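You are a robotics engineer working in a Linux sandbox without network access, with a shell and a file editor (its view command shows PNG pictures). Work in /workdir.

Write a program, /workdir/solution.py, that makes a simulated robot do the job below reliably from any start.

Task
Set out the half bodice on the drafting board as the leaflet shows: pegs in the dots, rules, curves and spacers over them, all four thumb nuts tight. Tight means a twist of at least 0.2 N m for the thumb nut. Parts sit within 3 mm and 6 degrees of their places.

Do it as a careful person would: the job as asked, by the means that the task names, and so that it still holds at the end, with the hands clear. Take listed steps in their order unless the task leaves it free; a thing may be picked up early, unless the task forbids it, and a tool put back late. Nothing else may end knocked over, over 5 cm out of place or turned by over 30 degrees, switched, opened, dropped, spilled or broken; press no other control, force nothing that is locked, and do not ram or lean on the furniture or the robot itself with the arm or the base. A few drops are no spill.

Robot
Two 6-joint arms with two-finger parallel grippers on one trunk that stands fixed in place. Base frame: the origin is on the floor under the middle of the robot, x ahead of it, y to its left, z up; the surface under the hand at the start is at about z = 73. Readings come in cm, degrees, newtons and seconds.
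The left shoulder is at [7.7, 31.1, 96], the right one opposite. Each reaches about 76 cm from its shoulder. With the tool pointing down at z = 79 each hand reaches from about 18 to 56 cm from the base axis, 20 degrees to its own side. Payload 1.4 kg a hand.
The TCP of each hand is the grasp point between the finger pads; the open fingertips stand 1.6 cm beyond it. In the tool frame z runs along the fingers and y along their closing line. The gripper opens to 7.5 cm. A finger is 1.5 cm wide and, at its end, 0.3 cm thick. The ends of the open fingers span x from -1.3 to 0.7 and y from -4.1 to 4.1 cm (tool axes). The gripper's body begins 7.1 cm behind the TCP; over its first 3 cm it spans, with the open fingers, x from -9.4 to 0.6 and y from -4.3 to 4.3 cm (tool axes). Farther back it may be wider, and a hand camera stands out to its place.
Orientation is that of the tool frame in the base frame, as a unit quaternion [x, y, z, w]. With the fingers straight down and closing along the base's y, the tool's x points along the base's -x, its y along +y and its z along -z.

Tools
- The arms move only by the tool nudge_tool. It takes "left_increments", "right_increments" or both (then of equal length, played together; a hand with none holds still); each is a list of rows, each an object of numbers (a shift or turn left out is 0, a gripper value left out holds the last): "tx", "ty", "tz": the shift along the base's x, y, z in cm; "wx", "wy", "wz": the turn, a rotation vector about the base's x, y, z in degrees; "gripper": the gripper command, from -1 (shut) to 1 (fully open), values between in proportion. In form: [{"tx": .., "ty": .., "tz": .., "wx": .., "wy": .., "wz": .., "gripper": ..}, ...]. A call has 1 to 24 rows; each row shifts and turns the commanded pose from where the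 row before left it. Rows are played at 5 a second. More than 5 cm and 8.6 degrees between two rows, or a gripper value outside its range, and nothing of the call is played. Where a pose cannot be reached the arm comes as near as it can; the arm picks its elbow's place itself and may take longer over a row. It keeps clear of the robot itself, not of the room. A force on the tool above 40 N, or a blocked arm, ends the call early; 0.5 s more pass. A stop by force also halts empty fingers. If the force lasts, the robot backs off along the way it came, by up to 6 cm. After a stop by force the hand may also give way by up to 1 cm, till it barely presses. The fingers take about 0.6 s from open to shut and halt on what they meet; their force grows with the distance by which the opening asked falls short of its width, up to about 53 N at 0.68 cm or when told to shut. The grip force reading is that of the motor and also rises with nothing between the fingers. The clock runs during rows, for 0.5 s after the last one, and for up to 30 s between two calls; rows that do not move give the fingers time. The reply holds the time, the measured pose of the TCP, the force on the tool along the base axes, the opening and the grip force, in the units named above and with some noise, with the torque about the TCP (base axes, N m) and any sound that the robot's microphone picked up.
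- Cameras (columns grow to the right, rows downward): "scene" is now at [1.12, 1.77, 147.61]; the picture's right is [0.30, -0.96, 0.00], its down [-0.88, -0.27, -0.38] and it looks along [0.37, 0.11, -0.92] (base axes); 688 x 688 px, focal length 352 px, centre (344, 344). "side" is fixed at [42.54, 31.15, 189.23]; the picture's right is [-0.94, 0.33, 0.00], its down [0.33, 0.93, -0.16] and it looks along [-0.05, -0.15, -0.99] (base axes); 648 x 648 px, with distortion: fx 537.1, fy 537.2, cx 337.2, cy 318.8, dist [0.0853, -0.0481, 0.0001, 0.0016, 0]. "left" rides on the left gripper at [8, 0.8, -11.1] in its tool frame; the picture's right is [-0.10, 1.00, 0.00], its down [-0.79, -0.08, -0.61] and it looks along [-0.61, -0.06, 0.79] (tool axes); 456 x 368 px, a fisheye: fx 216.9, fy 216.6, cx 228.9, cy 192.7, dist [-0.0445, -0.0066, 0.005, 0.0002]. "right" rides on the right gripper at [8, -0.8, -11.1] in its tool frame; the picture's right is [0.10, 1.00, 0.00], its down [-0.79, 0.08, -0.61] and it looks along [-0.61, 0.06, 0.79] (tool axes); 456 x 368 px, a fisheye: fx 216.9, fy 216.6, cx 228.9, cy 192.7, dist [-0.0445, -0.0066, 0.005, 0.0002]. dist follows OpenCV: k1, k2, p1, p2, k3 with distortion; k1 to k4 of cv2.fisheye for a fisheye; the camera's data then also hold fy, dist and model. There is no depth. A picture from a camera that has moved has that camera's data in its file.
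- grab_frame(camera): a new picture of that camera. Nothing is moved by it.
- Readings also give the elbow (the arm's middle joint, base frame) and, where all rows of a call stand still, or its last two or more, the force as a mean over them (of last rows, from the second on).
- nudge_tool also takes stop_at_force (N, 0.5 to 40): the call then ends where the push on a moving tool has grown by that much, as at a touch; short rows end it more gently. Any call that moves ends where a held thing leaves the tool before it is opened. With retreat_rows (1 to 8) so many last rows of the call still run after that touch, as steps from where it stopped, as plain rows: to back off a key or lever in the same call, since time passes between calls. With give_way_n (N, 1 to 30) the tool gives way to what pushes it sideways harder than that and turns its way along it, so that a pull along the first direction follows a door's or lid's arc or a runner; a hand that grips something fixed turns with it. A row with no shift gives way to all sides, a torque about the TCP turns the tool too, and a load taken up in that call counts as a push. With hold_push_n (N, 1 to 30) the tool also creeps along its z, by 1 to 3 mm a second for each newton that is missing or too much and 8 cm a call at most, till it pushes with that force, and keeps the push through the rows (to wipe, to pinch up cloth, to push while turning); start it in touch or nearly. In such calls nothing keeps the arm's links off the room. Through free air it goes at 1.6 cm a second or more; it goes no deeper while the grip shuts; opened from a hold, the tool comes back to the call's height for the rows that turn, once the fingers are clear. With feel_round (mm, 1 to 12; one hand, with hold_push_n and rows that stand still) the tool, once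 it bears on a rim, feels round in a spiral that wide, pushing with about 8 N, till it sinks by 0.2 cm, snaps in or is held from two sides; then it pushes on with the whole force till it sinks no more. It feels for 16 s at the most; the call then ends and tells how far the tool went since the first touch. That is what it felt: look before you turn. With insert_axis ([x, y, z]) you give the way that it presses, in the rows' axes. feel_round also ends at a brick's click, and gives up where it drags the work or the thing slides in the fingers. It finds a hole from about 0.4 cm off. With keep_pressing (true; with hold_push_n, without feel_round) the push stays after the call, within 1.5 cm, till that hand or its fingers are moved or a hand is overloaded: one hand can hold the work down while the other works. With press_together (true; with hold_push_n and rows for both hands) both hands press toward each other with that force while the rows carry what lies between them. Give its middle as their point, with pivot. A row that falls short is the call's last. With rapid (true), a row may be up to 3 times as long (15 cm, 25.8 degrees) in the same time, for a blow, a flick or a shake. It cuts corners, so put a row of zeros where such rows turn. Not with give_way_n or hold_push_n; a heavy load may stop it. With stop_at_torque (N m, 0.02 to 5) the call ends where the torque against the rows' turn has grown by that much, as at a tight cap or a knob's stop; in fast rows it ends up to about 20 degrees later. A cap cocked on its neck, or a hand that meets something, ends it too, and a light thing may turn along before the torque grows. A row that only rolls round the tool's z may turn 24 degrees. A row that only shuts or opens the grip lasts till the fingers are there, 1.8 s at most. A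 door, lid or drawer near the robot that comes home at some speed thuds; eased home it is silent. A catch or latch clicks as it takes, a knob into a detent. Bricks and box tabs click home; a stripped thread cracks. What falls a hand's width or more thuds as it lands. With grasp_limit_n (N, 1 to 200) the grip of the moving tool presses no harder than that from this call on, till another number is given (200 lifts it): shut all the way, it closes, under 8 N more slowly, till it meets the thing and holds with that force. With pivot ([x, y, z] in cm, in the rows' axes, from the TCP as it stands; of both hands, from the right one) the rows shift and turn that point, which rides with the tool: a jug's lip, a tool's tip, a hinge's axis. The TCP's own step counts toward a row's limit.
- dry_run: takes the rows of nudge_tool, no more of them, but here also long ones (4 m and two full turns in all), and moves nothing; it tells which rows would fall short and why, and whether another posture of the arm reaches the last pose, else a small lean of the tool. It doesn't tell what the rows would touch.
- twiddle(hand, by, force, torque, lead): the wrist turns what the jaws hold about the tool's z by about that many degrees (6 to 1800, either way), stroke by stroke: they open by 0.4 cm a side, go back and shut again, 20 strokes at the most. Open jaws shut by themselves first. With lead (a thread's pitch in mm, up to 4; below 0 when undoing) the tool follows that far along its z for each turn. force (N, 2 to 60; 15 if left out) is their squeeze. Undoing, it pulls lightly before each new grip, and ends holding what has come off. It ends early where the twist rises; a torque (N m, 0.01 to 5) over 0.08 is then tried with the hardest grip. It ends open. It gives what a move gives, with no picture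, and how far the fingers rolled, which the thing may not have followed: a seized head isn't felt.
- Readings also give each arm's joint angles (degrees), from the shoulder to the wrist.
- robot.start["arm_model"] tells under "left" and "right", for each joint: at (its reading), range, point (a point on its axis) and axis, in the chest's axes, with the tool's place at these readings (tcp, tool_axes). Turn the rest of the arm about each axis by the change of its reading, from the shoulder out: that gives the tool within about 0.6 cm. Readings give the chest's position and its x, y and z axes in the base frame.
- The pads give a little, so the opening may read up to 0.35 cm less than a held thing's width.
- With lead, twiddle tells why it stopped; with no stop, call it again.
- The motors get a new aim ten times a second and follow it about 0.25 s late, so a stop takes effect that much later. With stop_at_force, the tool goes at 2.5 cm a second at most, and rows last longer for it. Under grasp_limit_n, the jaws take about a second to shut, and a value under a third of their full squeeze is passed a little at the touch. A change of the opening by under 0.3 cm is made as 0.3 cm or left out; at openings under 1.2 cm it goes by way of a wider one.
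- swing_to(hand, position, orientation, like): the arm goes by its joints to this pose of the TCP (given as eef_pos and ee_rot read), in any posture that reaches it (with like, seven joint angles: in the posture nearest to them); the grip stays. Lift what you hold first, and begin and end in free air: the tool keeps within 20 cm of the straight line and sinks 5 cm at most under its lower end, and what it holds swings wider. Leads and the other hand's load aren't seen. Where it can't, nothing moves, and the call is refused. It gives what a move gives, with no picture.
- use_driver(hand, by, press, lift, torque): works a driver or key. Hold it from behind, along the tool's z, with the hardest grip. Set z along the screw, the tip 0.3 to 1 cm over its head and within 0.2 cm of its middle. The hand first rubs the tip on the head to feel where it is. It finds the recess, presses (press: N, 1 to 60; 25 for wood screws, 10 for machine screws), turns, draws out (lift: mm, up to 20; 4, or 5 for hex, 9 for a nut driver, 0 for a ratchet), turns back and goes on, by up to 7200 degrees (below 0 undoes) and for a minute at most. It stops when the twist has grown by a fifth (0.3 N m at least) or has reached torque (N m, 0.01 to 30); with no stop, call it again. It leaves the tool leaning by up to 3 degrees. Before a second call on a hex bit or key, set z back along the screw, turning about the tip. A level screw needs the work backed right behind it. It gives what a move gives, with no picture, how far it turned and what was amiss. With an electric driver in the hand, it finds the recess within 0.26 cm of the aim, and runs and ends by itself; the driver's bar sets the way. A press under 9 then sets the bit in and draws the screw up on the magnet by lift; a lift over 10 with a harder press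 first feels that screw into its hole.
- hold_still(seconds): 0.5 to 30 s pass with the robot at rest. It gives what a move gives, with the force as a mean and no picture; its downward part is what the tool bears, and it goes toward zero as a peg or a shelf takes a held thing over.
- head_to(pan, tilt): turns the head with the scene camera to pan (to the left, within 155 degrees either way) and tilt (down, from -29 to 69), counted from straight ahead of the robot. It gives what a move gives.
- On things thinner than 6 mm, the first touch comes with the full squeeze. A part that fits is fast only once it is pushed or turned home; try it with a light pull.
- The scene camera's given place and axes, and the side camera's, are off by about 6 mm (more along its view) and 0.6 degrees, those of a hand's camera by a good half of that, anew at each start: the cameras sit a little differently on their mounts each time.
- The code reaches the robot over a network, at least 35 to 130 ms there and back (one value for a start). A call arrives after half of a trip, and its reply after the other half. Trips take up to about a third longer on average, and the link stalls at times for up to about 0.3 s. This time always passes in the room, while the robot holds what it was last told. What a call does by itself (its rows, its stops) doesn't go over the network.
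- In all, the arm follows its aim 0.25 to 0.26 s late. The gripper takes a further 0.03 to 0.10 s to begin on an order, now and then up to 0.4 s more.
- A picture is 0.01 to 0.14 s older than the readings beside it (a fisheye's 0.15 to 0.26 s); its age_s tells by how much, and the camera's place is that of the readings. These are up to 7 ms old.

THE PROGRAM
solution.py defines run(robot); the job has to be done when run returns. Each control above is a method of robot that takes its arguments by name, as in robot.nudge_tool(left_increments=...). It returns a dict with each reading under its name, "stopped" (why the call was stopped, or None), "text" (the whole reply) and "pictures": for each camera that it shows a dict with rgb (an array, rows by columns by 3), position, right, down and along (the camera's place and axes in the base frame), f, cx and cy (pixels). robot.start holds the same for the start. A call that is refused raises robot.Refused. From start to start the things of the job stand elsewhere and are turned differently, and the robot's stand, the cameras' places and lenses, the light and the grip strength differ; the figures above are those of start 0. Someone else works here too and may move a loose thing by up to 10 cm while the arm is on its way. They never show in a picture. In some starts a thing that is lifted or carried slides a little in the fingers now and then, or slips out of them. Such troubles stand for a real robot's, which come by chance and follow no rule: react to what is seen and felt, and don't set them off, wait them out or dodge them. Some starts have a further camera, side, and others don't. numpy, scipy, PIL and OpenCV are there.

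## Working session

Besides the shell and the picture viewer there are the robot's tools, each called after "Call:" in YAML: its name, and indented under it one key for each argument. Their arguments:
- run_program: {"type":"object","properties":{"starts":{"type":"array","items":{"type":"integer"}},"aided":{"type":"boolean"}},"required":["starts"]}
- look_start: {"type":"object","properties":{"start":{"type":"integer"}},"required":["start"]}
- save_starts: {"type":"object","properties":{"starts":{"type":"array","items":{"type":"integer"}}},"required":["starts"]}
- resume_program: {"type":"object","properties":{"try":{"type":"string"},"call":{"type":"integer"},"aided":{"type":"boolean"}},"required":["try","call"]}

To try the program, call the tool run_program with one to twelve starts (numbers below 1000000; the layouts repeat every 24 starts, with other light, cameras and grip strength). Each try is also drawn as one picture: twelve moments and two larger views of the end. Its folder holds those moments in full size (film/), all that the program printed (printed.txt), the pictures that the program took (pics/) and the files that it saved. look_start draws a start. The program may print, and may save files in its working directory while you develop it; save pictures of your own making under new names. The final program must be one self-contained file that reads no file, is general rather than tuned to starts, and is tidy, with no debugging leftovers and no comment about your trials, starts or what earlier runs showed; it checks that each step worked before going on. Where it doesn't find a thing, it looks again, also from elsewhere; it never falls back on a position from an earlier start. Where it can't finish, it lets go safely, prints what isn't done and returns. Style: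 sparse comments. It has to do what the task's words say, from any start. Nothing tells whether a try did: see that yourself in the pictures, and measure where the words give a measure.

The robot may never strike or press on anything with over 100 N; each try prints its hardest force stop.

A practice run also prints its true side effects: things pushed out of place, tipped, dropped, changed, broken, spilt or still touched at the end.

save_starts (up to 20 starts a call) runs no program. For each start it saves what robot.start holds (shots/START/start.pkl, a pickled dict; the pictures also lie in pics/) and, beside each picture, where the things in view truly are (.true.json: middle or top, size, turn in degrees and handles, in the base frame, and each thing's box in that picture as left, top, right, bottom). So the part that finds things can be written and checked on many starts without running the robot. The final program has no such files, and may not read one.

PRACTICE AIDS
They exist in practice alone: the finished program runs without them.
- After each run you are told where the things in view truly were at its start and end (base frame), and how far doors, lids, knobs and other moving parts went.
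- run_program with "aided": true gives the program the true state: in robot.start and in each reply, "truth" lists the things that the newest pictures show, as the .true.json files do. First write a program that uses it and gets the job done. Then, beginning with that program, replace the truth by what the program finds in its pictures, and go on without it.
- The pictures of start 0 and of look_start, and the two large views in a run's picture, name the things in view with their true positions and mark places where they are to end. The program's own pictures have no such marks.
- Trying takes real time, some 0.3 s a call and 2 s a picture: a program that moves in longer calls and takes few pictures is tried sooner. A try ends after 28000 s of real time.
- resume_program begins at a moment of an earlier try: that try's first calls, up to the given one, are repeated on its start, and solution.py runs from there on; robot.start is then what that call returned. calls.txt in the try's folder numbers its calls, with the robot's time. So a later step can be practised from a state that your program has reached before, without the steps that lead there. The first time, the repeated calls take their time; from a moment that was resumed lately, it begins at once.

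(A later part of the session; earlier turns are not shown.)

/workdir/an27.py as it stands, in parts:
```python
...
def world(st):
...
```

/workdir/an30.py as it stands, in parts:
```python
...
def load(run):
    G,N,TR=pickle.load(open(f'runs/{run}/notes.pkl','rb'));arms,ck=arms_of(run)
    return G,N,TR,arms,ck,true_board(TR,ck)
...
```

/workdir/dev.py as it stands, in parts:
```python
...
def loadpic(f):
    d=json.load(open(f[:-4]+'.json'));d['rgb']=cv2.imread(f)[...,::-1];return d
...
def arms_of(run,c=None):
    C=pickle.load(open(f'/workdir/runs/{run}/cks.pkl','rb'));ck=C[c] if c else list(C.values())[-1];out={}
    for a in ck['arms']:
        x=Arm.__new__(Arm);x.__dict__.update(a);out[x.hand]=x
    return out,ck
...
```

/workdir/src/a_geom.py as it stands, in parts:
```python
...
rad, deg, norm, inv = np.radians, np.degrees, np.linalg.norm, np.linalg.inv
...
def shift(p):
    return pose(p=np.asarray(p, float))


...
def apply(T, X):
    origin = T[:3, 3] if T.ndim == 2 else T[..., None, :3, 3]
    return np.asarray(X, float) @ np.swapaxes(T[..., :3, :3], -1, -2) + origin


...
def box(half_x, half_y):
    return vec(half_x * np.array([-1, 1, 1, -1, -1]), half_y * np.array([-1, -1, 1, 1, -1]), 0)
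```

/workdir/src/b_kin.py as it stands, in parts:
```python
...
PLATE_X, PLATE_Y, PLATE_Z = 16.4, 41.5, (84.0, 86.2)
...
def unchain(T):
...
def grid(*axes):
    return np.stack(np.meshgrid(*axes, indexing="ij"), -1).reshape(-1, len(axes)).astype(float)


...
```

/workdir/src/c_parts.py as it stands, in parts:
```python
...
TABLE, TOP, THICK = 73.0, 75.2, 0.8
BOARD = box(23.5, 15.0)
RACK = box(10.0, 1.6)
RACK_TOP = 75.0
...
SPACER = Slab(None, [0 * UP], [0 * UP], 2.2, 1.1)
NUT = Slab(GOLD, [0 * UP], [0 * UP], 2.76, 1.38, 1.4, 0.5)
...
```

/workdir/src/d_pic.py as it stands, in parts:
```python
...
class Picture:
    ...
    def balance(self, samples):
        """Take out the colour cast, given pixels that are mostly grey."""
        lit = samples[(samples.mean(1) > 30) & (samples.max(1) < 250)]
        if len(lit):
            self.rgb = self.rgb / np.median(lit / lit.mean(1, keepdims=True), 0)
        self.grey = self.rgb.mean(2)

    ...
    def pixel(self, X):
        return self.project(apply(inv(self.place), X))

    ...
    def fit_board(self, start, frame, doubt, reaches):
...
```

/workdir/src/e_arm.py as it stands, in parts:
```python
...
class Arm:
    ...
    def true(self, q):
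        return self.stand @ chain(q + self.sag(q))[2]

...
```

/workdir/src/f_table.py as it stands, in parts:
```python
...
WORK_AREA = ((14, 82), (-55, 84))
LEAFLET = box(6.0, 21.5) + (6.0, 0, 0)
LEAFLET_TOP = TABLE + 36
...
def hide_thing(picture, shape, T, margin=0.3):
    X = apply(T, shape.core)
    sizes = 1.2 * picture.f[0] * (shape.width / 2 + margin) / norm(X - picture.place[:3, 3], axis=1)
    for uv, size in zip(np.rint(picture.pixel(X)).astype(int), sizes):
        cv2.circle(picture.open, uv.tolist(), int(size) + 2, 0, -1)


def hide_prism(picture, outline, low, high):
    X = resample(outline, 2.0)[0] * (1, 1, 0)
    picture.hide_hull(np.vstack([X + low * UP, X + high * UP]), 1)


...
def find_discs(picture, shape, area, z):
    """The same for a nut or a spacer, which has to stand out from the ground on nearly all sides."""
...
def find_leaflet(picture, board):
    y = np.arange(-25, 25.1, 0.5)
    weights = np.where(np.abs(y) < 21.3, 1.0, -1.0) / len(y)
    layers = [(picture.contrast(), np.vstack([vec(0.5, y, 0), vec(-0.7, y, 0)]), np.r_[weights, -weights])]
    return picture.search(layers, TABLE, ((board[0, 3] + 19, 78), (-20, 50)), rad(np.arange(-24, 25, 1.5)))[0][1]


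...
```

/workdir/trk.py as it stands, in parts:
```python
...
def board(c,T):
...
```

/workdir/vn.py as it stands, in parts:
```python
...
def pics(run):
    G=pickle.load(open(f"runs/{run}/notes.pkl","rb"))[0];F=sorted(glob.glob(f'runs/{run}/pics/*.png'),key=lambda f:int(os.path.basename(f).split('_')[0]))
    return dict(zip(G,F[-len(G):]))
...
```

View /workdir/v/a.png

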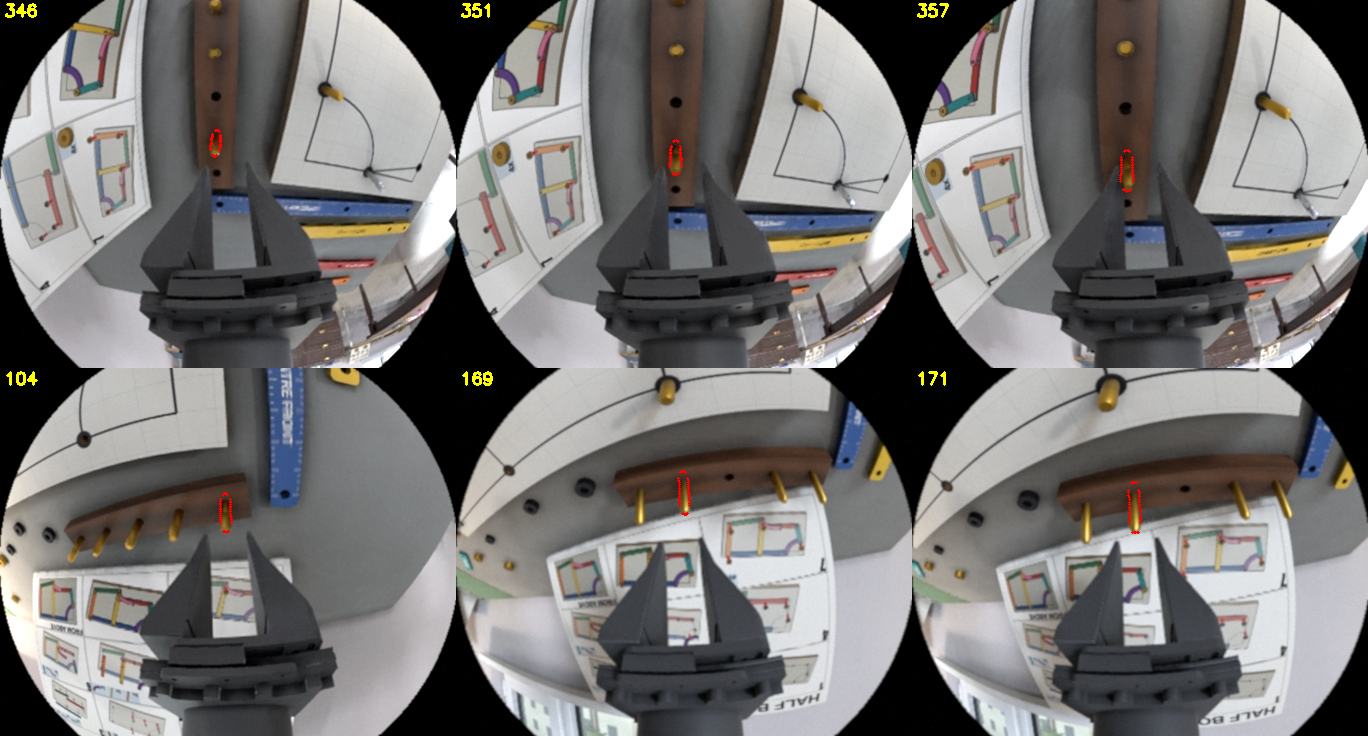

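```bash
cd /workdir; python3 - <<'E'
from vn import *
arms,ck=arms_of('031_start2');P=pics('031_start2');a=arms['left']
for n in (102,104,346,348,351,354,357,424,426,527,529):
    p=Picture(loadpic(P[n]));R=p.place@inv(a.given_mount);q=unchain(inv(shift(a.foot))@R);T=a.true(q)
    print(n,'reading',R[:3,3],'model',T[:3,3],'q',deg(q).round(),'z axis',T[:3,2])
E
grep -A12 'c357 ' runs/031_start2/notes.txt | cut -c1-220 | head -20; ls runs/031_start2/film; cat runs/031_start2/printed.txt
```

```text
102 reading [57.54 40.42 83.78] model [57.07 39.21 83.08] q [11. 60. 46. 58.  1. 13.] z axis [ 0.17 -0.01 -0.99]
104 reading [58.6  41.32 81.27] model [58.13 40.06 80.52] q [11. 65. 42. 56.  1. 13.] z axis [ 0.18  0.   -0.98]
346 reading [58.19 36.59 83.39] model [57.98 35.52 82.79] q [ 12.  61.  47.  67.  -1. -86.] z axis [-0. -0. -1.]
348 reading [59.61 37.11 80.78] model [59.39 36.02 80.12] q [ 12.  66.  42.  65.  -1. -86.] z axis [ 0.01  0.   -1.  ]
351 reading [58.88 36.71 80.29] model [58.66 35.62 79.72] q [ 12.  66.  43.  66.  -1. -86.] z axis [-0.02 -0.01 -1.  ]
354 reading [59.1  36.73 80.46] model [58.89 35.64 79.88] q [ 12.  67.  41.  67.  -1. -86.] z axis [-0.01 -0.   -1.  ]
357 reading [58.8  36.77 78.45] model [58.6  35.67 77.93] q [ 12.  70.  40.  66.  -1. -86.] z axis [-0.04 -0.01 -1.  ]
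424 reading [58.84 27.89 83.7 ] model [58.54 27.23 83.1 ] q [  2.  61.  46.  67.  -1. -85.] z axis [ 0.01 -0.01 -1.  ]
426 reading [59.84 28.52 80.89] model [59.54 27.83 80.26] q [  3.  66.  43.  65.  -1. -85.] z axis [ 0.01  0.   -1.  ]
527 reading [60.92 24.12 83.48] model [60.7  23.56 82.75] q [  1.  65.  41.  66.   9. -97.] z axis [ 0.03 -0.17 -0.99]
529 reading [60.54 24.05 80.41] model [60.33 23.49 79.73] q [  1.  66.  47.  61.   9. -97.] z axis [ 0.02 -0.17 -0.98]
c357 t623 w428 sight #357 peg 1.00 12 [0.02 0.05] moved [0.2  0.21] -0.00
c359 t627 w431 grip peg off [-5.45 -0.6  -6.82] width 0.66
c362 t631 w434 STOP stopped in row 2 (left hand): the force on the tool passed its limit at 40 N (the readings are from after the stop); the commanded pose is now the measured one
c362 t631 w434 SHORT left_eef_pos: [62.17, 37.63, 82.13]
c362 t631 w434 TROUBLE the left arm was stopped on its way: stopped in row 2 (left hand): the force on the tool passed its limit at 40 N (the readings are from after the stop); the commanded pose is now the measured one
c363 t632 w435 STOP stopped in row 4 (left hand): the force on the tool passed its limit at 40 N (the readings are from after the stop); the commanded pose is now the measured one
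c363 t632 w435 SHORT left_eef_pos: [61.6, 37.51, 81.09]
c368 t642 w443 held #368 peg 0.55 21 [0] moved [ 0.98  0.06 -0.09] [-0.    1.19  0.  ]
c368 t642 w443 board #368  0.99 258 moved [-0.12 -0.8  -0.38]
c370 t646 w446 down -0.04 [-1.22 -0.04] [-0.08  0.14  0.06] [-0.2, 0.3, 2.8]
c375 t659 w457 stock [('green', array([ 33.13, -11.21,  73.  ])), ('red', array([33.7 , 59.82, 73.  ])), ('blue', array([41.3 , 44.81, 73.  ])), ('orange', array([39.03, 66.39, 73.  ])), ('yellow', array([33.74, 49.51, 7
c375 t659 w457 CHECKPOINT
c375 t659 w458 PLAN the peg at the shoulder point left True 0.46 tilt 0.00 [-42.  26. 116.  32.  -0.   3.] [ 15.  19. 133.  23.  -1.   0.]
00_0s.png
01_100s.png
02_323s.png
03_645s.png
04_951s.png
05_1379s.png
06_1996s.png
07_2355s.png
08_2894s.png
09_3450s.png
10_3454s.png
11_3456s.png
```

```bash
cd /workdir; cat an27.py; cat an31.py
```

```text
# offline planner on the true layouts
from dev import *
import dev
class R: pass
def true_pose(t,shape,z):
    T=flat(t['centre'][0],t['centre'][1],z,rad(t['yaw']))
    if shape is None or shape.round: return T
    if 'rule' in t['name']: T=T@flat(0,0,0,-shape.headings[0])
    return T@shift(-(shape.outline.min(0)+shape.outline.max(0))/2*('curve' in t['name']))
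def world(st):
    r=R();r.start=startof(st);j=Job(r);T=truth(st)
    j.board=true_pose([t for t in T if 'board' in t['name']][0],None,TOP)
    j.leaflet=j.board@flat(0,32,TABLE-TOP,np.pi/2)
    pegs=[t for t in T if 'peg' in t['name']];c=np.mean([t['centre'] for t in pegs],0)
    j.rack=flat(c[0],c[1],TABLE,rad(pegs[0]['yaw']))
    j.leaflet=find_leaflet(Picture(r.start['pictures']['scene']),j.board)
    used=[]
    for th in j.things:
        c=[t for t in T if th.name in t['name'] and t not in used]
        if not c: continue
        t=c[0];used.append(t);th.pose=true_pose(t,th.shape,PEG_IN_RACK if th.shape is PEG else TABLE)
    return j
if __name__=='__main__':
  for st in map(int,sys.argv[1:]):
    j=world(st);out=[];t0=time.process_time()
    for place in STEPS:
        s=''
        for k in range(4):
            try: leg,th=j.choose(place)
            except Trouble: s+='NONE' if any(t.pose is not None for t in j.loose(place.shape)) else '?';j.loose(place.shape)[0].placed=True;break
            s+='%s%.0f'%(leg.arm.hand[0],leg.cost);tilt=deg(lean_of(leg.grip@pose(about(1,np.pi))))
            if tilt>15:s+='t%.0f'%tilt
            if lean_of(leg.end)>.01:s+='L%.0f'%deg(lean_of(leg.end))
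            th.pose=leg.end
            if leg.final: th.placed=True;th.pose=j.board@place.pose;break
            s+='>'
        out.append(place.name.split()[1][:3]+':'+s)
    print(st,'%.0fs'%(time.process_time()-t0),' '.join(out),flush=True)
  import resource;print('peak MB',resource.getrusage(0).ru_maxrss/1024)
from vn import *
ims=[]
for st in sys.argv[2:]:
    run=f'{sys.argv[1]}_start{st}';arms,ck=arms_of(run);F=[f for f in picfiles(run) if 'scene' in f]
    p=Picture(loadpic(F[1]));p.place=p.place@ck['job']['scene_error']
    im=ortho(p,44,76,-38,72,TABLE+.5,.14);im*=235/np.percentile(im,97)
    C=pickle.load(open(f'runs/{run}/cks.pkl','rb'));c=list(C.values())[1]
    for t in c['things']:
        if t['name'] in('nut','spacer') and t['pose'] is not None:
            x,y=t['pose'][:2,3];cv2.circle(im,(int((72-y)/.14),int((76-x)/.14)),16,(255,0,0) if t['name']=='nut' else (0,255,255),1)
    ims.append(label(im,st))
save('v/a.png',tile(ims,2))
```

```bash
cd /workdir; ls runs | tr '\n' ' '; cat > an34.py <<'E'
from an27 import *
out={}
for st in range(24):
    j=world(st);p=Picture(j.robot.start['pictures']['scene'])
    u,v=p.pixel(grid(range(22,58),range(-35,65),[TABLE])).astype(int).clip(0,len(p.grey)-1).T;p.balance(p.rgb[v,u])
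    seen=p.fit_board(j.board,p.place,np.r_[[rad(0.6)]*3,.6,.6,.9],(8,6,4,2,1.5))[0]
    p.place=j.board@inv(seen)@p.place
    hide_prism(p,box(PLATE_X,PLATE_Y),*PLATE_Z);j.leaflet=find_leaflet(p,j.board)
    hide_prism(p,apply(j.leaflet,LEAFLET),TABLE,LEAFLET_TOP);hide_prism(p,apply(j.board,BOARD),TOP-.5,TOP)
    for t in j.things:
        if t.pose is not None and not t.shape.round: hide_thing(p,t.shape,t.pose,0)
    hide_prism(p,apply(j.rack,RACK),TABLE+1,RACK_TOP+3)
    N=find_discs(p,NUT,WORK_AREA,TABLE)[:5];S=find_discs(p,SPACER,WORK_AREA,TABLE)[:5]
    print(st,'N',*['(%.0f,%.0f r%.1f|%.2f)'%(*T[:2,3],np.hypot(T[0,3]-5.7,abs(T[1,3])-31.1)-2,s) for s,T in N],' S',*['(%.0f,%.0f|%.2f)'%(*T[:2,3],s) for s,T in S],'leaf %.0f %.0f'%tuple(j.leaflet[:2,3]))
    out[st]=N,S,j.leaflet
pickle.dump(out,open('discs.pkl','wb'))
E
python3 an34.py
```

```text
003_start0 004_start0 004_start1 005_start0 006_start2 006_start3 006_start4 007_start0 007_start5 008_start0 008_start2 008_start23 009_start1 009_start2 010_start13 010_start2 010_start20 010_start7 011_start0 012_start0 013_start0 014_start0 015_start0 015_start5 016_start0 017_start0 018_start0 019_start0 020_start0 021_start0 022_start0 023_start0 024_start0 025_start0 026_start0 027_start0 028_start0 029_start0 030_start0 031_start1 031_start10 031_start11 031_start12 031_start2 031_start3 031_start4 031_start5 031_start6 031_start7 031_start8 031_start9 0 N (68,-7 r64.5|0.66) (54,13 r49.5|0.58) (55,-6 r53.2|0.56) (39,78 r55.4|0.29) (43,-13 r39.8|0.22)  S (46,-13|0.52) (74,-23|0.44) (63,-16|0.41) (56,1|0.36) (63,-21|0.33) leaf 62 19
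1 N (62,-21 r55.5|0.65) (57,-5 r56.1|0.60) (61,-29 r53.5|0.59) (50,-51 r46.8|0.47) (45,-29 r36.9|0.44)  S (62,-16|0.69) (56,-12|0.69) (71,83|0.65) (56,4|0.55) (49,70|0.51) leaf 66 7
2 N (61,-5 r58.7|0.63) (74,-19 r67.6|0.54) (59,-14 r53.9|0.17) (55,-9 r52.5|0.16)  S (59,2|0.69) (56,10|0.69) (58,17|0.69) (69,-15|0.62) (69,-21|0.48) leaf 67 26
3 N (71,-13 r65.8|0.69) (55,-14 r50.2|0.69) (53,6 r51.4|0.66) (29,73 r45.9|0.24)  S (53,47|0.70) (52,-5|0.69) (51,0|0.68) (56,71|0.61) (39,77|0.49) leaf 63 15
4 N (65,-15 r59.8|0.48) (61,-10 r57.4|0.42) (53,-16 r47.8|0.41) (44,73 r54.9|0.36) (81,-31 r72.9|0.34)  S (70,-22|0.64) (67,-35|0.63) (70,-30|0.59) (49,65|0.56) (38,73|0.49) leaf 68 11
5 N (55,12 r50.8|0.58) (68,-15 r62.3|0.55) (56,-6 r54.5|0.55) (40,78 r55.8|0.35) (62,-21 r55.1|0.20)  S (62,-12|0.70) (71,-21|0.57) (53,2|0.55) (53,67|0.51) (56,-36|0.47) leaf 63 19
6 N (62,-6 r59.5|0.68) (70,-14 r64.2|0.66) (48,80 r62.7|0.27) (34,72 r48.1|0.19) (44,72 r54.2|0.18)  S (63,8|0.69) (56,4|0.67) (55,74|0.63) (56,12|0.57) (64,-12|0.49) leaf 68 12
7 N (61,-4 r59.2|0.59) (55,7 r52.4|0.59) (35,-13 r32.4|0.49) (46,82 r62.9|0.26)  S (53,2|0.69) (53,12|0.68) (52,18|0.66) (74,-27|0.62) (48,-10|0.59) leaf 61 22
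8 N (32,-18 r27.6|0.50) (34,78 r52.8|0.36) (41,77 r56.0|0.33) (71,-10 r67.1|0.27) (45,78 r58.9|0.24)  S (74,-10|0.64) (36,77|0.48) (52,71|0.42) (75,-18|0.42) (62,-10|0.41) leaf 61 19
9 N (47,-22 r40.6|0.63) (50,-16 r44.7|0.61) (67,-16 r61.3|0.23) (29,72 r45.7|0.22) (44,-17 r38.8|0.19)  S (55,6|0.67) (80,-28|0.64) (53,81|0.58) (56,14|0.56) (36,68|0.50) leaf 65 17
10 N (61,-16 r55.6|0.64) (54,-20 r47.1|0.50) (42,-37 r34.9|0.48) (60,-22 r53.3|0.47) (34,73 r48.0|0.26)  S (69,-28|0.60) (51,65|0.54) (58,12|0.53) (69,-39|0.53) (52,7|0.51) leaf 62 11
11 N (50,-9 r47.3|0.59) (55,-1 r55.5|0.57) (60,-10 r56.2|0.37) (47,-17 r41.9|0.22) (46,-19 r40.3|0.16)  S (63,2|0.65) (58,3|0.64) (47,-29|0.64) (54,72|0.53) (56,10|0.53) leaf 68 19
12 N (58,-5 r56.3|0.63) (46,-19 r40.5|0.54) (48,-11 r44.6|0.45) (66,-16 r60.4|0.17)  S (47,75|0.51) (58,68|0.49) (63,-16|0.44) (47,64|0.43) (53,7|0.41) leaf 63 17
13 N (63,-4 r61.6|0.56) (57,7 r54.9|0.55) (50,-3 r50.6|0.53) (43,83 r61.5|0.34) (46,83 r63.8|0.17)  S (61,12|0.69) (56,13|0.68) (77,-23|0.55) (79,-20|0.53) (45,-1|0.47) leaf 68 21
14 N (58,3 r57.2|0.60) (45,-32 r36.9|0.56) (54,-12 r49.9|0.52) (37,77 r54.1|0.24) (52,82 r66.7|0.20)  S (80,-25|0.60) (52,76|0.49) (56,18|0.48) (67,-12|0.40) (68,-17|0.38) leaf 63 15
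15 N (50,0 r51.7|0.46) (45,73 r55.2|0.30) (33,73 r48.0|0.25) (38,73 r51.0|0.22) (66,69 r69.3|0.22)  S (53,14|0.56) (53,66|0.56) (56,9|0.55) (62,-14|0.54) (48,66|0.41) leaf 62 14
16 N (55,-12 r51.2|0.67) (64,-21 r57.5|0.66) (58,-29 r50.1|0.44) (43,-45 r37.9|0.23) (54,-34 r46.6|0.21)  S (56,-2|0.70) (52,-7|0.70) (56,3|0.69) (77,82|0.62) (80,79|0.50) leaf 62 5
17 N (64,-17 r58.3|0.67) (54,-1 r54.8|0.59) (60,-26 r52.7|0.53) (54,-20 r47.5|0.48) (34,73 r48.2|0.25)  S (69,-27|0.60) (55,-6|0.56) (46,-19|0.53) (48,64|0.52) (54,64|0.52) leaf 62 11
18 N (51,2 r51.4|0.69) (52,-9 r49.7|0.67) (37,78 r54.1|0.24) (59,-9 r55.6|0.18) (45,81 r61.2|0.17)  S (56,14|0.70) (57,10|0.69) (53,50|0.69) (65,-15|0.68) (50,75|0.62) leaf 61 17
19 N (54,8 r51.3|0.66) (53,-6 r51.6|0.65) (49,-32 r41.0|0.38) (76,-20 r68.8|0.21) (77,-43 r69.9|0.18)  S (63,-15|0.69) (71,-35|0.62) (54,14|0.61) (51,-12|0.61) (71,-23|0.58) leaf 61 17
20 N (55,-2 r55.7|0.67) (56,9 r52.4|0.66) (50,-9 r47.5|0.64)  S (58,4|0.65) (59,31|0.46) (35,66|0.45) (64,-39|0.40) (35,78|0.38) leaf 63 23
21 N (54,6 r52.2|0.59) (62,8 r58.6|0.56) (60,-16 r53.9|0.26) (63,2 r62.0|0.22) (59,1 r59.1|0.22)  S (57,27|0.69) (57,20|0.69) (53,29|0.51) (45,80|0.50) (64,-11|0.45) leaf 62 35
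22 N (32,-43 r26.5|0.69) (40,-41 r33.2|0.68) (67,-16 r60.8|0.60) (57,-15 r51.8|0.49) (31,72 r46.3|0.17)  S (61,45|0.69) (71,-50|0.56) (60,65|0.54) (42,72|0.49) (71,-37|0.48) leaf 65 11
23 N (71,-24 r63.7|0.68) (53,-13 r48.8|0.52) (51,-8 r49.2|0.48) (47,-16 r41.4|0.47) (34,72 r48.1|0.23)  S (73,-31|0.59) (71,-45|0.50) (51,7|0.45) (49,-37|0.44) (53,-2|0.44) leaf 63 13
```

```bash
cd /workdir; for s in 7 11; do echo == $s; sed -n '/PLAN the thumb/,$p' runs/031_start$s/notes.txt | grep -v 'CHECK\| aim \| stock \|TRUTH\|MISSED' | cut -c1-150 | head -75; done
```

```text
== 7
c1191 t1757 w1779 PLAN the thumb nut at the waist point right True 2.77 tilt 10.00 [ 31.  33. 118.  18.   1.  -2.] [ 40.  63.  50.  56.  -4. -31.]
c1196 t1774 w1787 sight #1196 nut 0.84 46 [0.02 0.02] moved [ 1.3  -0.41] -0.00
c1198 t1776 w1789 sight #1198 nut 0.82 45 [0.02 0.02] moved [0.38 0.66] -0.00
c1200 t1779 w1791 grip nut off [ 1.3   0.18 -1.76] width 2.66
c1204 t1787 w1798 held #1204 nut 0.92 35 [0] moved [-0.37 -0.27 -0.02] [ 0.04 -0.06 -0.  ]
c1204 t1787 w1798 board #1204  1.00 43 moved [ 0.46 -0.66  0.15]
c1206 t1789 w1800 held #1206 nut 0.92 35 [0] moved [-0.36 -0.14 -0.06] [ 0.03 -0.22 -0.  ]
c1206 t1789 w1800 board #1206  1.00 14 moved None
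c1213 t1799 w1809 held #1213 nut 0.90 35 [0] moved [-0.35  0.03 -0.08] [ 0.01 -0.27  0.  ]
c1213 t1799 w1809 board #1213  1.00 17 moved None
c1216 t1802 w1812 held #1216 nut 0.97 37 [0] moved [-0.37 -0.11 -0.09] [ 0.04 -0.4  -0.  ]
c1216 t1802 w1812 board #1216  1.00 19 moved None
c1218 t1805 w1825 dip 0.68 [1.18 0.74] [-5.2, -4.5, 2.9]
c1219 t1809 w1849 thread 0.66 [0.28 0.26] [-8.0, -4.8, 0.0] [-0.14, 0.07, 0.1]
c1219 t1809 w1849 strokes 10.00 200.00
c1220 t1815 w1860 back [ 0.1  -0.13  0.59] 2.65
c1221 t1818 w1883 cw 197.45 [0.02 0.14 0.65] 2.64 [8.2, 8.0, 0.9] [-0.08, -0.01, 0.09]
c1222 t1824 w1896 back [ 0.14 -0.06  0.31] 2.67
c1223 t1828 w1917 cw 394.76 [0.01 0.11 0.16] 2.67 [-0.3, 1.0, 0.6] [0.01, -0.1, 0.11]
c1224 t1833 w1925 back [ 0.13 -0.08  0.42] 2.58
c1228 t1837 w1929 confirm #1228 nut 0.91 50 False [-0.69 -0.78  3.53] [-0.17  0.15 -0.  ]
c1228 t1837 w1929 PLAN the thumb nut at the side point left True 6.46 tilt 10.00 [ -17.   71.   49.   59.   11. -111.] [-47.  38. 102.  48.   9. -52.]
c1234 t1856 w1937 sight #1234 nut 0.82 45 [0.02 0.02] moved [ 0.87 -1.  ] 0.00
c1236 t1859 w1938 sight #1236 nut 0.91 50 [0.01 0.02] moved [-0.09  0.56] -0.00
c1238 t1862 w1940 grip nut off [ 0.24  1.03 -0.83] width 2.58
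c1242 t1870 w1947 held #1242 nut 0.81 30 [0] moved [-0.36 -0.02 -0.09] [ 0.01 -0.25  0.  ]
c1242 t1870 w1947 board #1242  1.00 19 moved None
c1244 t1872 w1949 held #1244 nut 0.76 28 [0] moved [-0.27 -0.05 -0.09] [ 0.02 -0.32 -0.  ]
c1244 t1872 w1949 board #1244  1.00 12 moved None
c1252 t1883 w1958 held #1252 nut 0.84 31 [0] moved [-0.32 -0.11 -0.1 ] [ 0.02 -0.37 -0.  ]
c1252 t1883 w1958 board #1252  1.00 14 moved None
c1254 t1886 w1968 dip 0.50 [ 1.72 -1.94] [-2.9, 3.4, 2.1]
c1255 t1890 w1985 thread 0.57 [ 0.11 -1.49] [3.0, -5.2, 0.6] [-0.02, -0.14, 0.12]
c1255 t1890 w1985 strokes 0.00 145.00
c1261 t1903 w1995 back [ 0.11 -0.12  0.17] 2.60
c1262 t1906 w2008 cw 142.66 [ 0.   -0.28  0.12] 2.58 [3.3, -3.9, -1.6] [-0.17, -0.11, 0.09]
c1263 t1907 w2012 SHORT left_eef_pos: [23.71, 2.09, 79.01]
c1263 t1907 w2012 back [ 0.03 -0.3   0.14] 3.80
c1263 t1907 w2012 TROUBLE the nut is not on its stud
c1270 t1923 w2020 PLAN the thumb nut at the side point left False 9.62 tilt 28.00 [67. 69. 50. 33. -2. -6.] [-32.  27. 126.   0.   0.  -5.]
c1273 t1929 w2022 sight #1273 nut 0.00 0 [0.4 0.4] moved [0. 0.] 0.00
c1275 t1934 w2025 PLAN the thumb nut at the side point right False 11.05 tilt 42.00 [26. 61. 73.  2. -2. -6.] [57. 45. 99. -8. -1. -4.]
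c1279 t1944 w2030 sight #1279 nut 0.71 39 [0.04 0.03] moved [-2.03 -0.95] -0.00
c1281 t1947 w2031 sight #1281 nut 0.78 43 [0.06 0.03] moved [-0.32 -0.12] -0.00
c1284 t1950 w2033 sight #1284 nut 0.78 43 [0.05 0.04] moved [ 1.26 -0.77] -0.00
c1286 t1953 w2034 grip nut off [ 0.8  -0.19  0.45] width 2.67
c1290 t1960 w2039 held #1290 nut 0.75 30 [0] moved [-0.07  0.11 -0.18] [-0.06 -0.62 -0.  ]
c1290 t1960 w2039 board #1290  1.00 28 moved [-0.4   0.47  0.35]
c1292 t1963 w2043 down 0.06 [-0.55  0.48] [0.   0.22 0.12] [0.0, -0.6, 3.0]
c1293 t1965 w2049 down 0.05 [2.44 0.37] [-0.03 -0.54  0.13] [-0.8, -0.1, 3.9]
c1295 t1968 w2051 PLAN the thumb nut at the side point left True 2.04 tilt 0.00 [-27.  38. 105.  39.   1.   1.] [-50.  33. 108.  40.   2. -51.]
c1302 t1990 w2060 sight #1302 nut 0.80 44 [0.02 0.02] moved [1.86 1.53] -59.44
c1304 t1992 w2061 sight #1304 nut 0.95 52 [0.02 0.02] moved [-0.11  0.18] 0.00
c1306 t1995 w2065 grip nut off [ 0.58 -0.08 -1.5 ] width 2.58
c1310 t2001 w2071 held #1310 nut 0.57 21 [0] moved [ 0.4   0.02 -0.05] [ 0.01 -0.29  0.  ]
c1310 t2001 w2071 board #1310  1.00 21 moved None
c1312 t2003 w2076 held #1312 nut 0.54 20 [0] moved [ 0.43  0.28 -0.03] [-0.02  0.1   0.  ]
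c1312 t2003 w2076 board #1312  1.00 12 moved None
c1325 t2022 w2154 held #1325 nut 0.57 21 [0] moved [ 0.33 -0.21 -0.1 ] [ 0.04 -0.12 -0.  ]
c1325 t2022 w2154 board #1325  1.00 18 moved None
c1338 t2041 w2236 held #1338 nut 0.54 20 [0] moved [ 0.4  -0.03 -0.07] [ 0.02 -0.04 -0.  ]
c1338 t2041 w2236 board #1338  1.00 19 moved None
c1351 t2060 w2318 held #1351 nut 0.54 20 [0] moved [ 0.45 -0.02 -0.06] [ 0.01 -0.01 -0.  ]
c1351 t2060 w2318 board #1351  1.00 19 moved None
c1357 t2068 w2359 held #1357 nut 0.51 19 [0] moved [ 0.51 -0.09 -0.05] [ 0.02  0.17 -0.  ]
c1357 t2068 w2359 board #1357  1.00 19 moved None
c1359 t2070 w2371 dip -0.76 [-1.19  1.11] [-2.4, 4.0, 9.4]
c1362 t2072 w2376 held #1362 nut 0.49 18 [0] moved [ 0.3   0.   -0.09] [-0.   -0.34 -0.  ]
c1362 t2072 w2376 board #1362  1.00 23 moved None
c1364 t2074 w2381 held #1364 nut 0.49 18 [0] moved [ 0.48  0.31 -0.  ] [-0.01  0.2   0.  ]
c1364 t2074 w2381 board #1364  1.00 12 moved None
c1377 t2093 w2467 held #1377 nut 0.49 18 [0] moved [ 0.46  0.26 -0.02] [-0.01  0.2   0.  ]
c1377 t2093 w2467 board #1377  1.00 12 moved None
c1390 t2112 w2574 held #1390 nut 0.46 17 [0] moved [ 0.48  0.24 -0.03] [-0.02  0.16  0.  ]
c1390 t2112 w2574 board #1390  1.00 13 moved None
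== 11
c1420 t2139 w2118 PLAN the thumb nut at the waist point right True 4.76 tilt 10.00 [15. 53. 79. 35. -3. -1.] [ 36.  68.  41.  60.  -8. -25.]
c1426 t2155 w2125 sight #1426 nut 0.82 45 [0.02 0.02] moved [ 0.01 -1.86] 0.00
c1428 t2158 w2126 sight #1428 nut 0.80 44 [0.03 0.02] moved [ 0.57 -0.24] -0.00
c1430 t2162 w2128 grip nut off [0.38 0.79 1.25] width 2.58
c1434 t2168 w2134 held #1434 nut 0.85 34 [0] moved [ 0.04 -0.31 -0.16] [ 0.04 -0.75 -0.  ]
c1434 t2168 w2134 board #1434  1.00 41 moved [ 2.44 -1.95  1.1 ]
c1436 t2170 w2140 held #1436 nut 0.65 26 [0] moved [ 0.3  -0.33 -0.07] [ 0.02 -0.3  -0.  ]
c1436 t2170 w2140 board #1436  0.90 26 moved [ 2.49 -0.01  1.36]
c1439 t2174 w2145 held #1439 nut 0.72 28 [0] moved [ 0.14  0.06 -0.13] [ 0.02 -0.66  0.  ]
c1439 t2174 w2145 board #1439  0.81 21 moved None
c1442 t2177 w2151 held #1442 nut 0.72 28 [0] moved [ 0.    0.39 -0.08] [-0.02 -0.66  0.  ]
c1442 t2177 w2151 board #1442  0.90 26 moved [ 0.58 -0.53  2.12]
c1445 t2180 w2154 held #1445 nut 0.74 29 [0] moved [-0.07 -0.07 -0.17] [ 0.04 -0.98 -0.  ]
c1445 t2180 w2154 board #1445  0.92 24 moved None
c1448 t2183 w2161 held #1448 nut 0.67 26 [0] moved [ 0.08 -0.29 -0.09] [ 0.03 -0.62 -0.  ]
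c1448 t2183 w2161 board #1448  0.90 26 moved [2.53 0.6  1.25]
c1451 t2187 w2166 held #1451 nut 0.79 31 [0] moved [ 0.06  0.13 -0.08] [-0.   -0.56  0.  ]
c1451 t2187 w2166 board #1451  0.92 22 moved None
c1453 t2190 w2175 dip 0.65 [1.73 0.2 ] [-6.3, -3.8, 2.5]
c1454 t2194 w2197 thread 0.52 [-0.14 -0.47] [-11.5, -7.2, 0.7] [-0.12, -0.04, 0.05]
c1454 t2194 w2198 strokes 10.00 200.00
c1455 t2199 w2205 back [ 0.1  -0.22 -0.18] 2.70
c1456 t2202 w2223 STOP stopped in row 7 (right hand): the torque grew by the amount asked; the commanded pose is now the measured one
c1456 t2202 w2223 SHORT left_eef_pos: [7.65, 59.97, 97.66]
c1456 t2202 w2223 cw 59.28 [ 0.2  -0.42 -0.3 ] 2.70 [1.3, 1.3, 0.6] [-0.17, 0.02, -0.2]
c1457 t2205 w2231 back [ 0.11 -0.27 -0.16] 2.58
c1471 t2222 w2329 tighten [0.06, 0.12, 0.08, 0.07, 0.07, 0.08, 0.09, 0.09, 0.07, 0.06, 0.09, 0.1, 0.1, 0.09]
c1472 t2225 w2347 cw 254.59 [-0.1   0.   -0.14] 2.58 [4.1, 3.0, 0.3] [-0.08, -0.25, 0.05]
c1473 t2230 w2356 back [ 0.22 -0.22 -0.15] 2.70
c1477 t2234 w2362 confirm #1477 nut 0.82 45 False [-1.77  0.67  3.98] [-0.35  0.1  -0.  ]
c1477 t2234 w2363 PLAN the thumb nut at the side point right True 2.10 tilt 0.00 [ 29.  66.  55.  57.  -3. -47.] [57. 39. 96. 42. -3. -9.]
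c1481 t2240 w2365 sight #1481 nut 0.84 46 [0.02 0.02] moved [ 1.81 -2.08] 0.00
c1483 t2243 w2367 sight #1483 nut 0.80 44 [0.01 0.02] moved [-1.21 -0.29] 0.00
c1485 t2246 w2369 grip nut off [-2.74 -0.28 -0.27] width 2.70
c1489 t2253 w2375 held #1489 nut 0.87 34 [0] moved [-1.48 -0.25 -0.  ] [ 0.01 -0.22  0.  ]
c1489 t2253 w2375 board #1489  0.96 23 moved None
c1491 t2255 w2377 held #1491 nut 0.82 33 [0] moved [-1.44 -0.37  0.04] [ 0.03 -0.07  0.  ]
c1491 t2255 w2377 board #1491  0.91 21 moved None
c1494 t2260 w2394 dip 0.56 [0.59 1.36] [-2.3, -4.6, 2.3]
c1495 t2264 w2414 thread 0.58 [0.42 0.02] [2.6, 4.7, -0.9] [-0.24, -0.03, 0.07]
c1495 t2264 w2414 strokes 0.00 170.00
c1496 t2268 w2421 back [ 0.14 -0.2   0.08] 2.58
c1497 t2273 w2449 cw 167.51 [-0.25  0.23  0.01] 2.58 [1.3, 5.0, 0.1] [0.31, -0.25, 0.09]
c1498 t2277 w2457 back [ 0.09 -0.17  0.2 ] 2.70
c1499 t2282 w2485 cw 336.05 [-0.2   0.23  0.12] 2.70 [2.8, 4.2, 0.0] [0.23, -0.35, 0.07]
c1500 t2287 w2496 back [ 0.1  -0.14  0.24] 2.66
c1504 t2291 w2501 confirm #1504 nut 0.89 49 False [-1.9  -0.92  3.41] [ 0.16 -0.05 -0.  ]
c1504 t2291 w2501 PLAN the thumb nut at the nape point right False 8.55 tilt 28.00 [19. 63. 63. 24. -3.  3.] [61. 43. 95. 11. -3.  4.]
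c1508 t2298 w2506 sight #1508 nut 0.69 38 [0.03 0.02] moved [ 0.75 -2.43] 0.00
c1510 t2301 w2507 sight #1510 nut 0.84 46 [0.04 0.02] moved [-0.81 -0.12] -0.00
c1513 t2304 w2509 sight #1513 nut 0.76 42 [0.04 0.02] moved [-0.63  0.03] -0.00
c1515 t2308 w2512 grip nut off [ 0.53  0.29 -0.8 ] width 2.66
c1519 t2315 w2519 held #1519 nut 0.55 22 [0] moved [ 0.49  0.01 -0.11] [-0.02 -0.28 -0.  ]
c1519 t2315 w2519 board #1519  1.00 57 moved [0.04 0.56 0.31]
c1521 t2319 w2524 down 0.01 [-0.39  1.18] [0.21 0.02 0.22] [-1.3, 0.0, 3.8]
c1523 t2322 w2528 PLAN the thumb nut at the nape point left True 1.46 tilt 0.00 [-37.  30. 117.  30.  -1.   1.] [ 22.  35. 103.  40.  -1. -27.]
c1530 t2345 w2540 sight #1530 nut 0.84 46 [0.02 0.02] moved [0.99 0.16] -61.46
c1532 t2347 w2542 sight #1532 nut 0.80 44 [0.02 0.02] moved [-0.28  0.68] 0.00
c1534 t2351 w2555 grip nut off [ 0.04  0.28 -2.45] width 2.66
c1538 t2359 w2565 held #1538 nut 0.81 30 [0] moved [-0.56  0.18 -0.13] [-0.02 -0.38 -0.  ]
c1538 t2359 w2565 board #1538  1.00 56 moved [-0.39 -0.63  0.17]
c1540 t2361 w2567 held #1540 nut 0.89 33 [0] moved [-0.64  0.12 -0.15] [-0.01 -0.89 -0.  ]
c1540 t2361 w2567 board #1540  0.98 49 moved [-0.11 -0.76  0.14]
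c1545 t2368 w2573 held #1545 nut 0.84 31 [0] moved [-0.53 -0.24 -0.11] [ 0.04 -0.55  0.  ]
c1545 t2368 w2573 board #1545  1.00 50 moved [-1.5  -0.5   0.06]
c1546 t2369 w2578 dip 0.45 [1.98 0.73] [-3.2, -1.4, 3.0]
c1547 t2374 w2606 thread 0.49 [ 1.45 -0.16] [4.1, 1.7, 0.3] [-0.1, -0.33, 0.06]
c1547 t2374 w2606 strokes 0.00 200.00
c1548 t2379 w2620 back [ 0.14  0.03 -0.08] 2.58
c1549 t2383 w2645 cw 197.33 [ 0.08  0.19 -0.05] 2.58 [6.5, 2.5, -2.8] [0.04, -0.03, 0.11]
c1550 t2388 w2659 back [0.1  0.08 0.03] 2.70
c1551 t2393 w2683 cw 395.59 [ 0.07  0.09 -0.01] 2.70 [4.8, 2.0, -1.1] [0.07, -0.37, 0.08]
c1552 t2398 w2694 back [ 0.15 -0.03  0.1 ] 2.66
c1556 t2401 w2698 confirm #1556 nut 0.85 47 True [-1.66 -0.41  2.93] [0.02 0.05 0.  ]
c1556 t2401 w2698 PLAN the thumb nut at the under point right True 8.43 tilt 20.00 [30. 70. 46. 42. -3.  4.] [ 67.  60.  54.  61. -23. -77.]
```

```bash
cd /workdir; grep -h TROUBLE runs/031_start*/notes.txt | cut -d' ' -f5- | cut -c1-50 | sort | uniq -c; grep -h SOUND runs/031_start*/notes.txt | cut -d' ' -f5- | sort | uniq -c; cat an30.py; cat > an35.py <<'E'
from vn import *
run=sys.argv[1]
for d in sorted(glob.glob(f'runs/{run}_start*'),key=lambda s:int(s.split('start')[1])):
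    G,N,TR=pickle.load(open(d+'/notes.pkl','rb'));last={};ev=[]
    plans=[(int(l.split()[0][1:]),l.split('PLAN the ')[1].split()[0]) for l in open(d+'/notes.txt') if ' PLAN ' in l]
    for c in sorted(TR):
        cur=[w for k,w in plans if k<c][-1:] or ['']
        for t in TR[c]:
            n=t['name']
            if any(w in n for w in('peg','spacer','nut')): continue
            if n in last:
                c0,p=last[n];dd=norm(np.subtract(t['centre'],p))
                busy=any(w in n and c0-60<k<c for k,w in plans) or cur[0] in n
                if dd>.25 and not busy: ev.append((n[:8],c0,c,round(dd,1),cur[0]))
            last[n]=c,t['centre']
    print(d,ev)
E
python3 an35.py 031
```

```text
      9 nothing for the peg at the arm point is in sight a
     41 nothing for the spacer at the mid point is in sigh
      7 nothing for the thumb nut at the nape point is in 
     17 nothing for the thumb nut at the under point is in
      1 the blue does not go on
      3 the green does not go on
      2 the left arm was stopped on its way: stopped in ro
      6 the nut does not go on
      2 the nut is not on its stud
      2 the peg does not go on
      5 the purple does not go on
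      1 the spacer does not go on
      5 the yellow does not go on
from dev import *
import re
SH={**{n:s for n,(s,_) in PARTS.items()},'peg':PEG,'nut':NUT,'spacer':SPACER}
def centre(shape):
    if shape.round: return UP*shape.height/2
    return None
def true_board(TR,ck):
    L=[t for v in TR.values() for t in v];b=[t for t in L if 'board' in t['name']][0]
    B=flat(*b['centre'][:2],TOP,rad(b['yaw']))
    P={tuple(t['centre'][:2]) for t in L if 'peg' in t['name'] and abs(t['centre'][2]-76)<.05}
    D=np.array(list(DOTS.values()));A=[np.zeros(3)]*2;Q=[b['centre'][:2]]*2
    for d in D:
        c=[p for p in P if norm(apply(B,d)[:2]-p)<.5]
        if c: A.append(d);Q.append(np.mean(c,0))
    x=least_squares(lambda x:np.r_[(apply(flat(x[0],x[1],TOP,x[2]),A)[:,:2]-Q).ravel(),(x[2]-rad(b['yaw']))*3],[*b['centre'][:2],rad(b['yaw'])]).x
    return flat(x[0],x[1],TOP,x[2])
def load(run):
    G,N,TR=pickle.load(open(f'runs/{run}/notes.pkl','rb'));arms,ck=arms_of(run)
    return G,N,TR,arms,ck,true_board(TR,ck)
def box_centre(shape):
    if shape.round: return UP*shape.height/2
    if np.ptp(shape.headings)<.01: return (shape.holes[0]+shape.holes[-1])/2+UP*.4
    return (shape.outline.min(0)+shape.outline.max(0))/2+UP*.4
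if __name__=='__main__':
  for st in sys.argv[2:]:
    run=f'{sys.argv[1]}_start{st}';G,N,TR,arms,ck,B=load(run)
    lines=open(f'runs/{run}/notes.txt').read().split('\n')
    H={n[1]:n for n in N if n[0]=='held'};Bs={n[1]:n for n in N if n[0]=='board'}
    cur=None;out=[]
    def flush():
        if cur and cur['e']:
            e=np.array(cur['e'][1:] or cur['e'])*10;print(st,'%-7s'%cur['name'],cur['hand'][0],'t%2d'%cur['tilt'],'gz %4.1f'%cur['gz'],'err',e.mean(0).round(1),'sd',e.std(0).round(1),len(e),'dips',cur['d'][:8])
    for l in lines:
        m=re.search(r'PLAN .* (left|right) (True|False) (\S+) tilt (\S+)',l)
        if m: flush();cur=dict(hand=m[1],tilt=float(m[4]),e=[],d=[],gz=0)
        m=re.search(r'grip \w+ off \[(.*)\]',l)
        if m: cur['gz']=float(m[1].split()[2])
        m=re.search(r' dip (\S+)',l)
        if m: cur['d'].append(float(m[1]))
        m=re.search(r' held #(\d+) (\w+)',l)
        if m and not cur['d']:
            n=int(m[1]);cur['name']=m[2];T=H[n][5];b=Bs[n][5];a=arms[cur['hand']];tool=H[n][2]@inv(a.mount)
            if b is None: continue
            est=apply(B@inv(b)@T,box_centre(SH[m[2]]))
            c=[np.array(t['centre']) for t in TR[n] if m[2] in t['name'] and norm(np.array(t['centre'])-est)<1.5]
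            if c: cur['e'].append((est-c[0])@about(2,yaw_of(tool)))
    flush()
runs/031_start1 []
runs/031_start2 [('teal sho', 2254, 2260, np.float64(0.4), 'thumb')]
runs/031_start3 [('purple n', 1878, 1885, np.float64(0.3), 'teal')]
runs/031_start4 []
runs/031_start5 []
runs/031_start6 []
runs/031_start7 []
runs/031_start8 []
runs/031_start9 []
runs/031_start10 []
runs/031_start11 []
runs/031_start12 []
```

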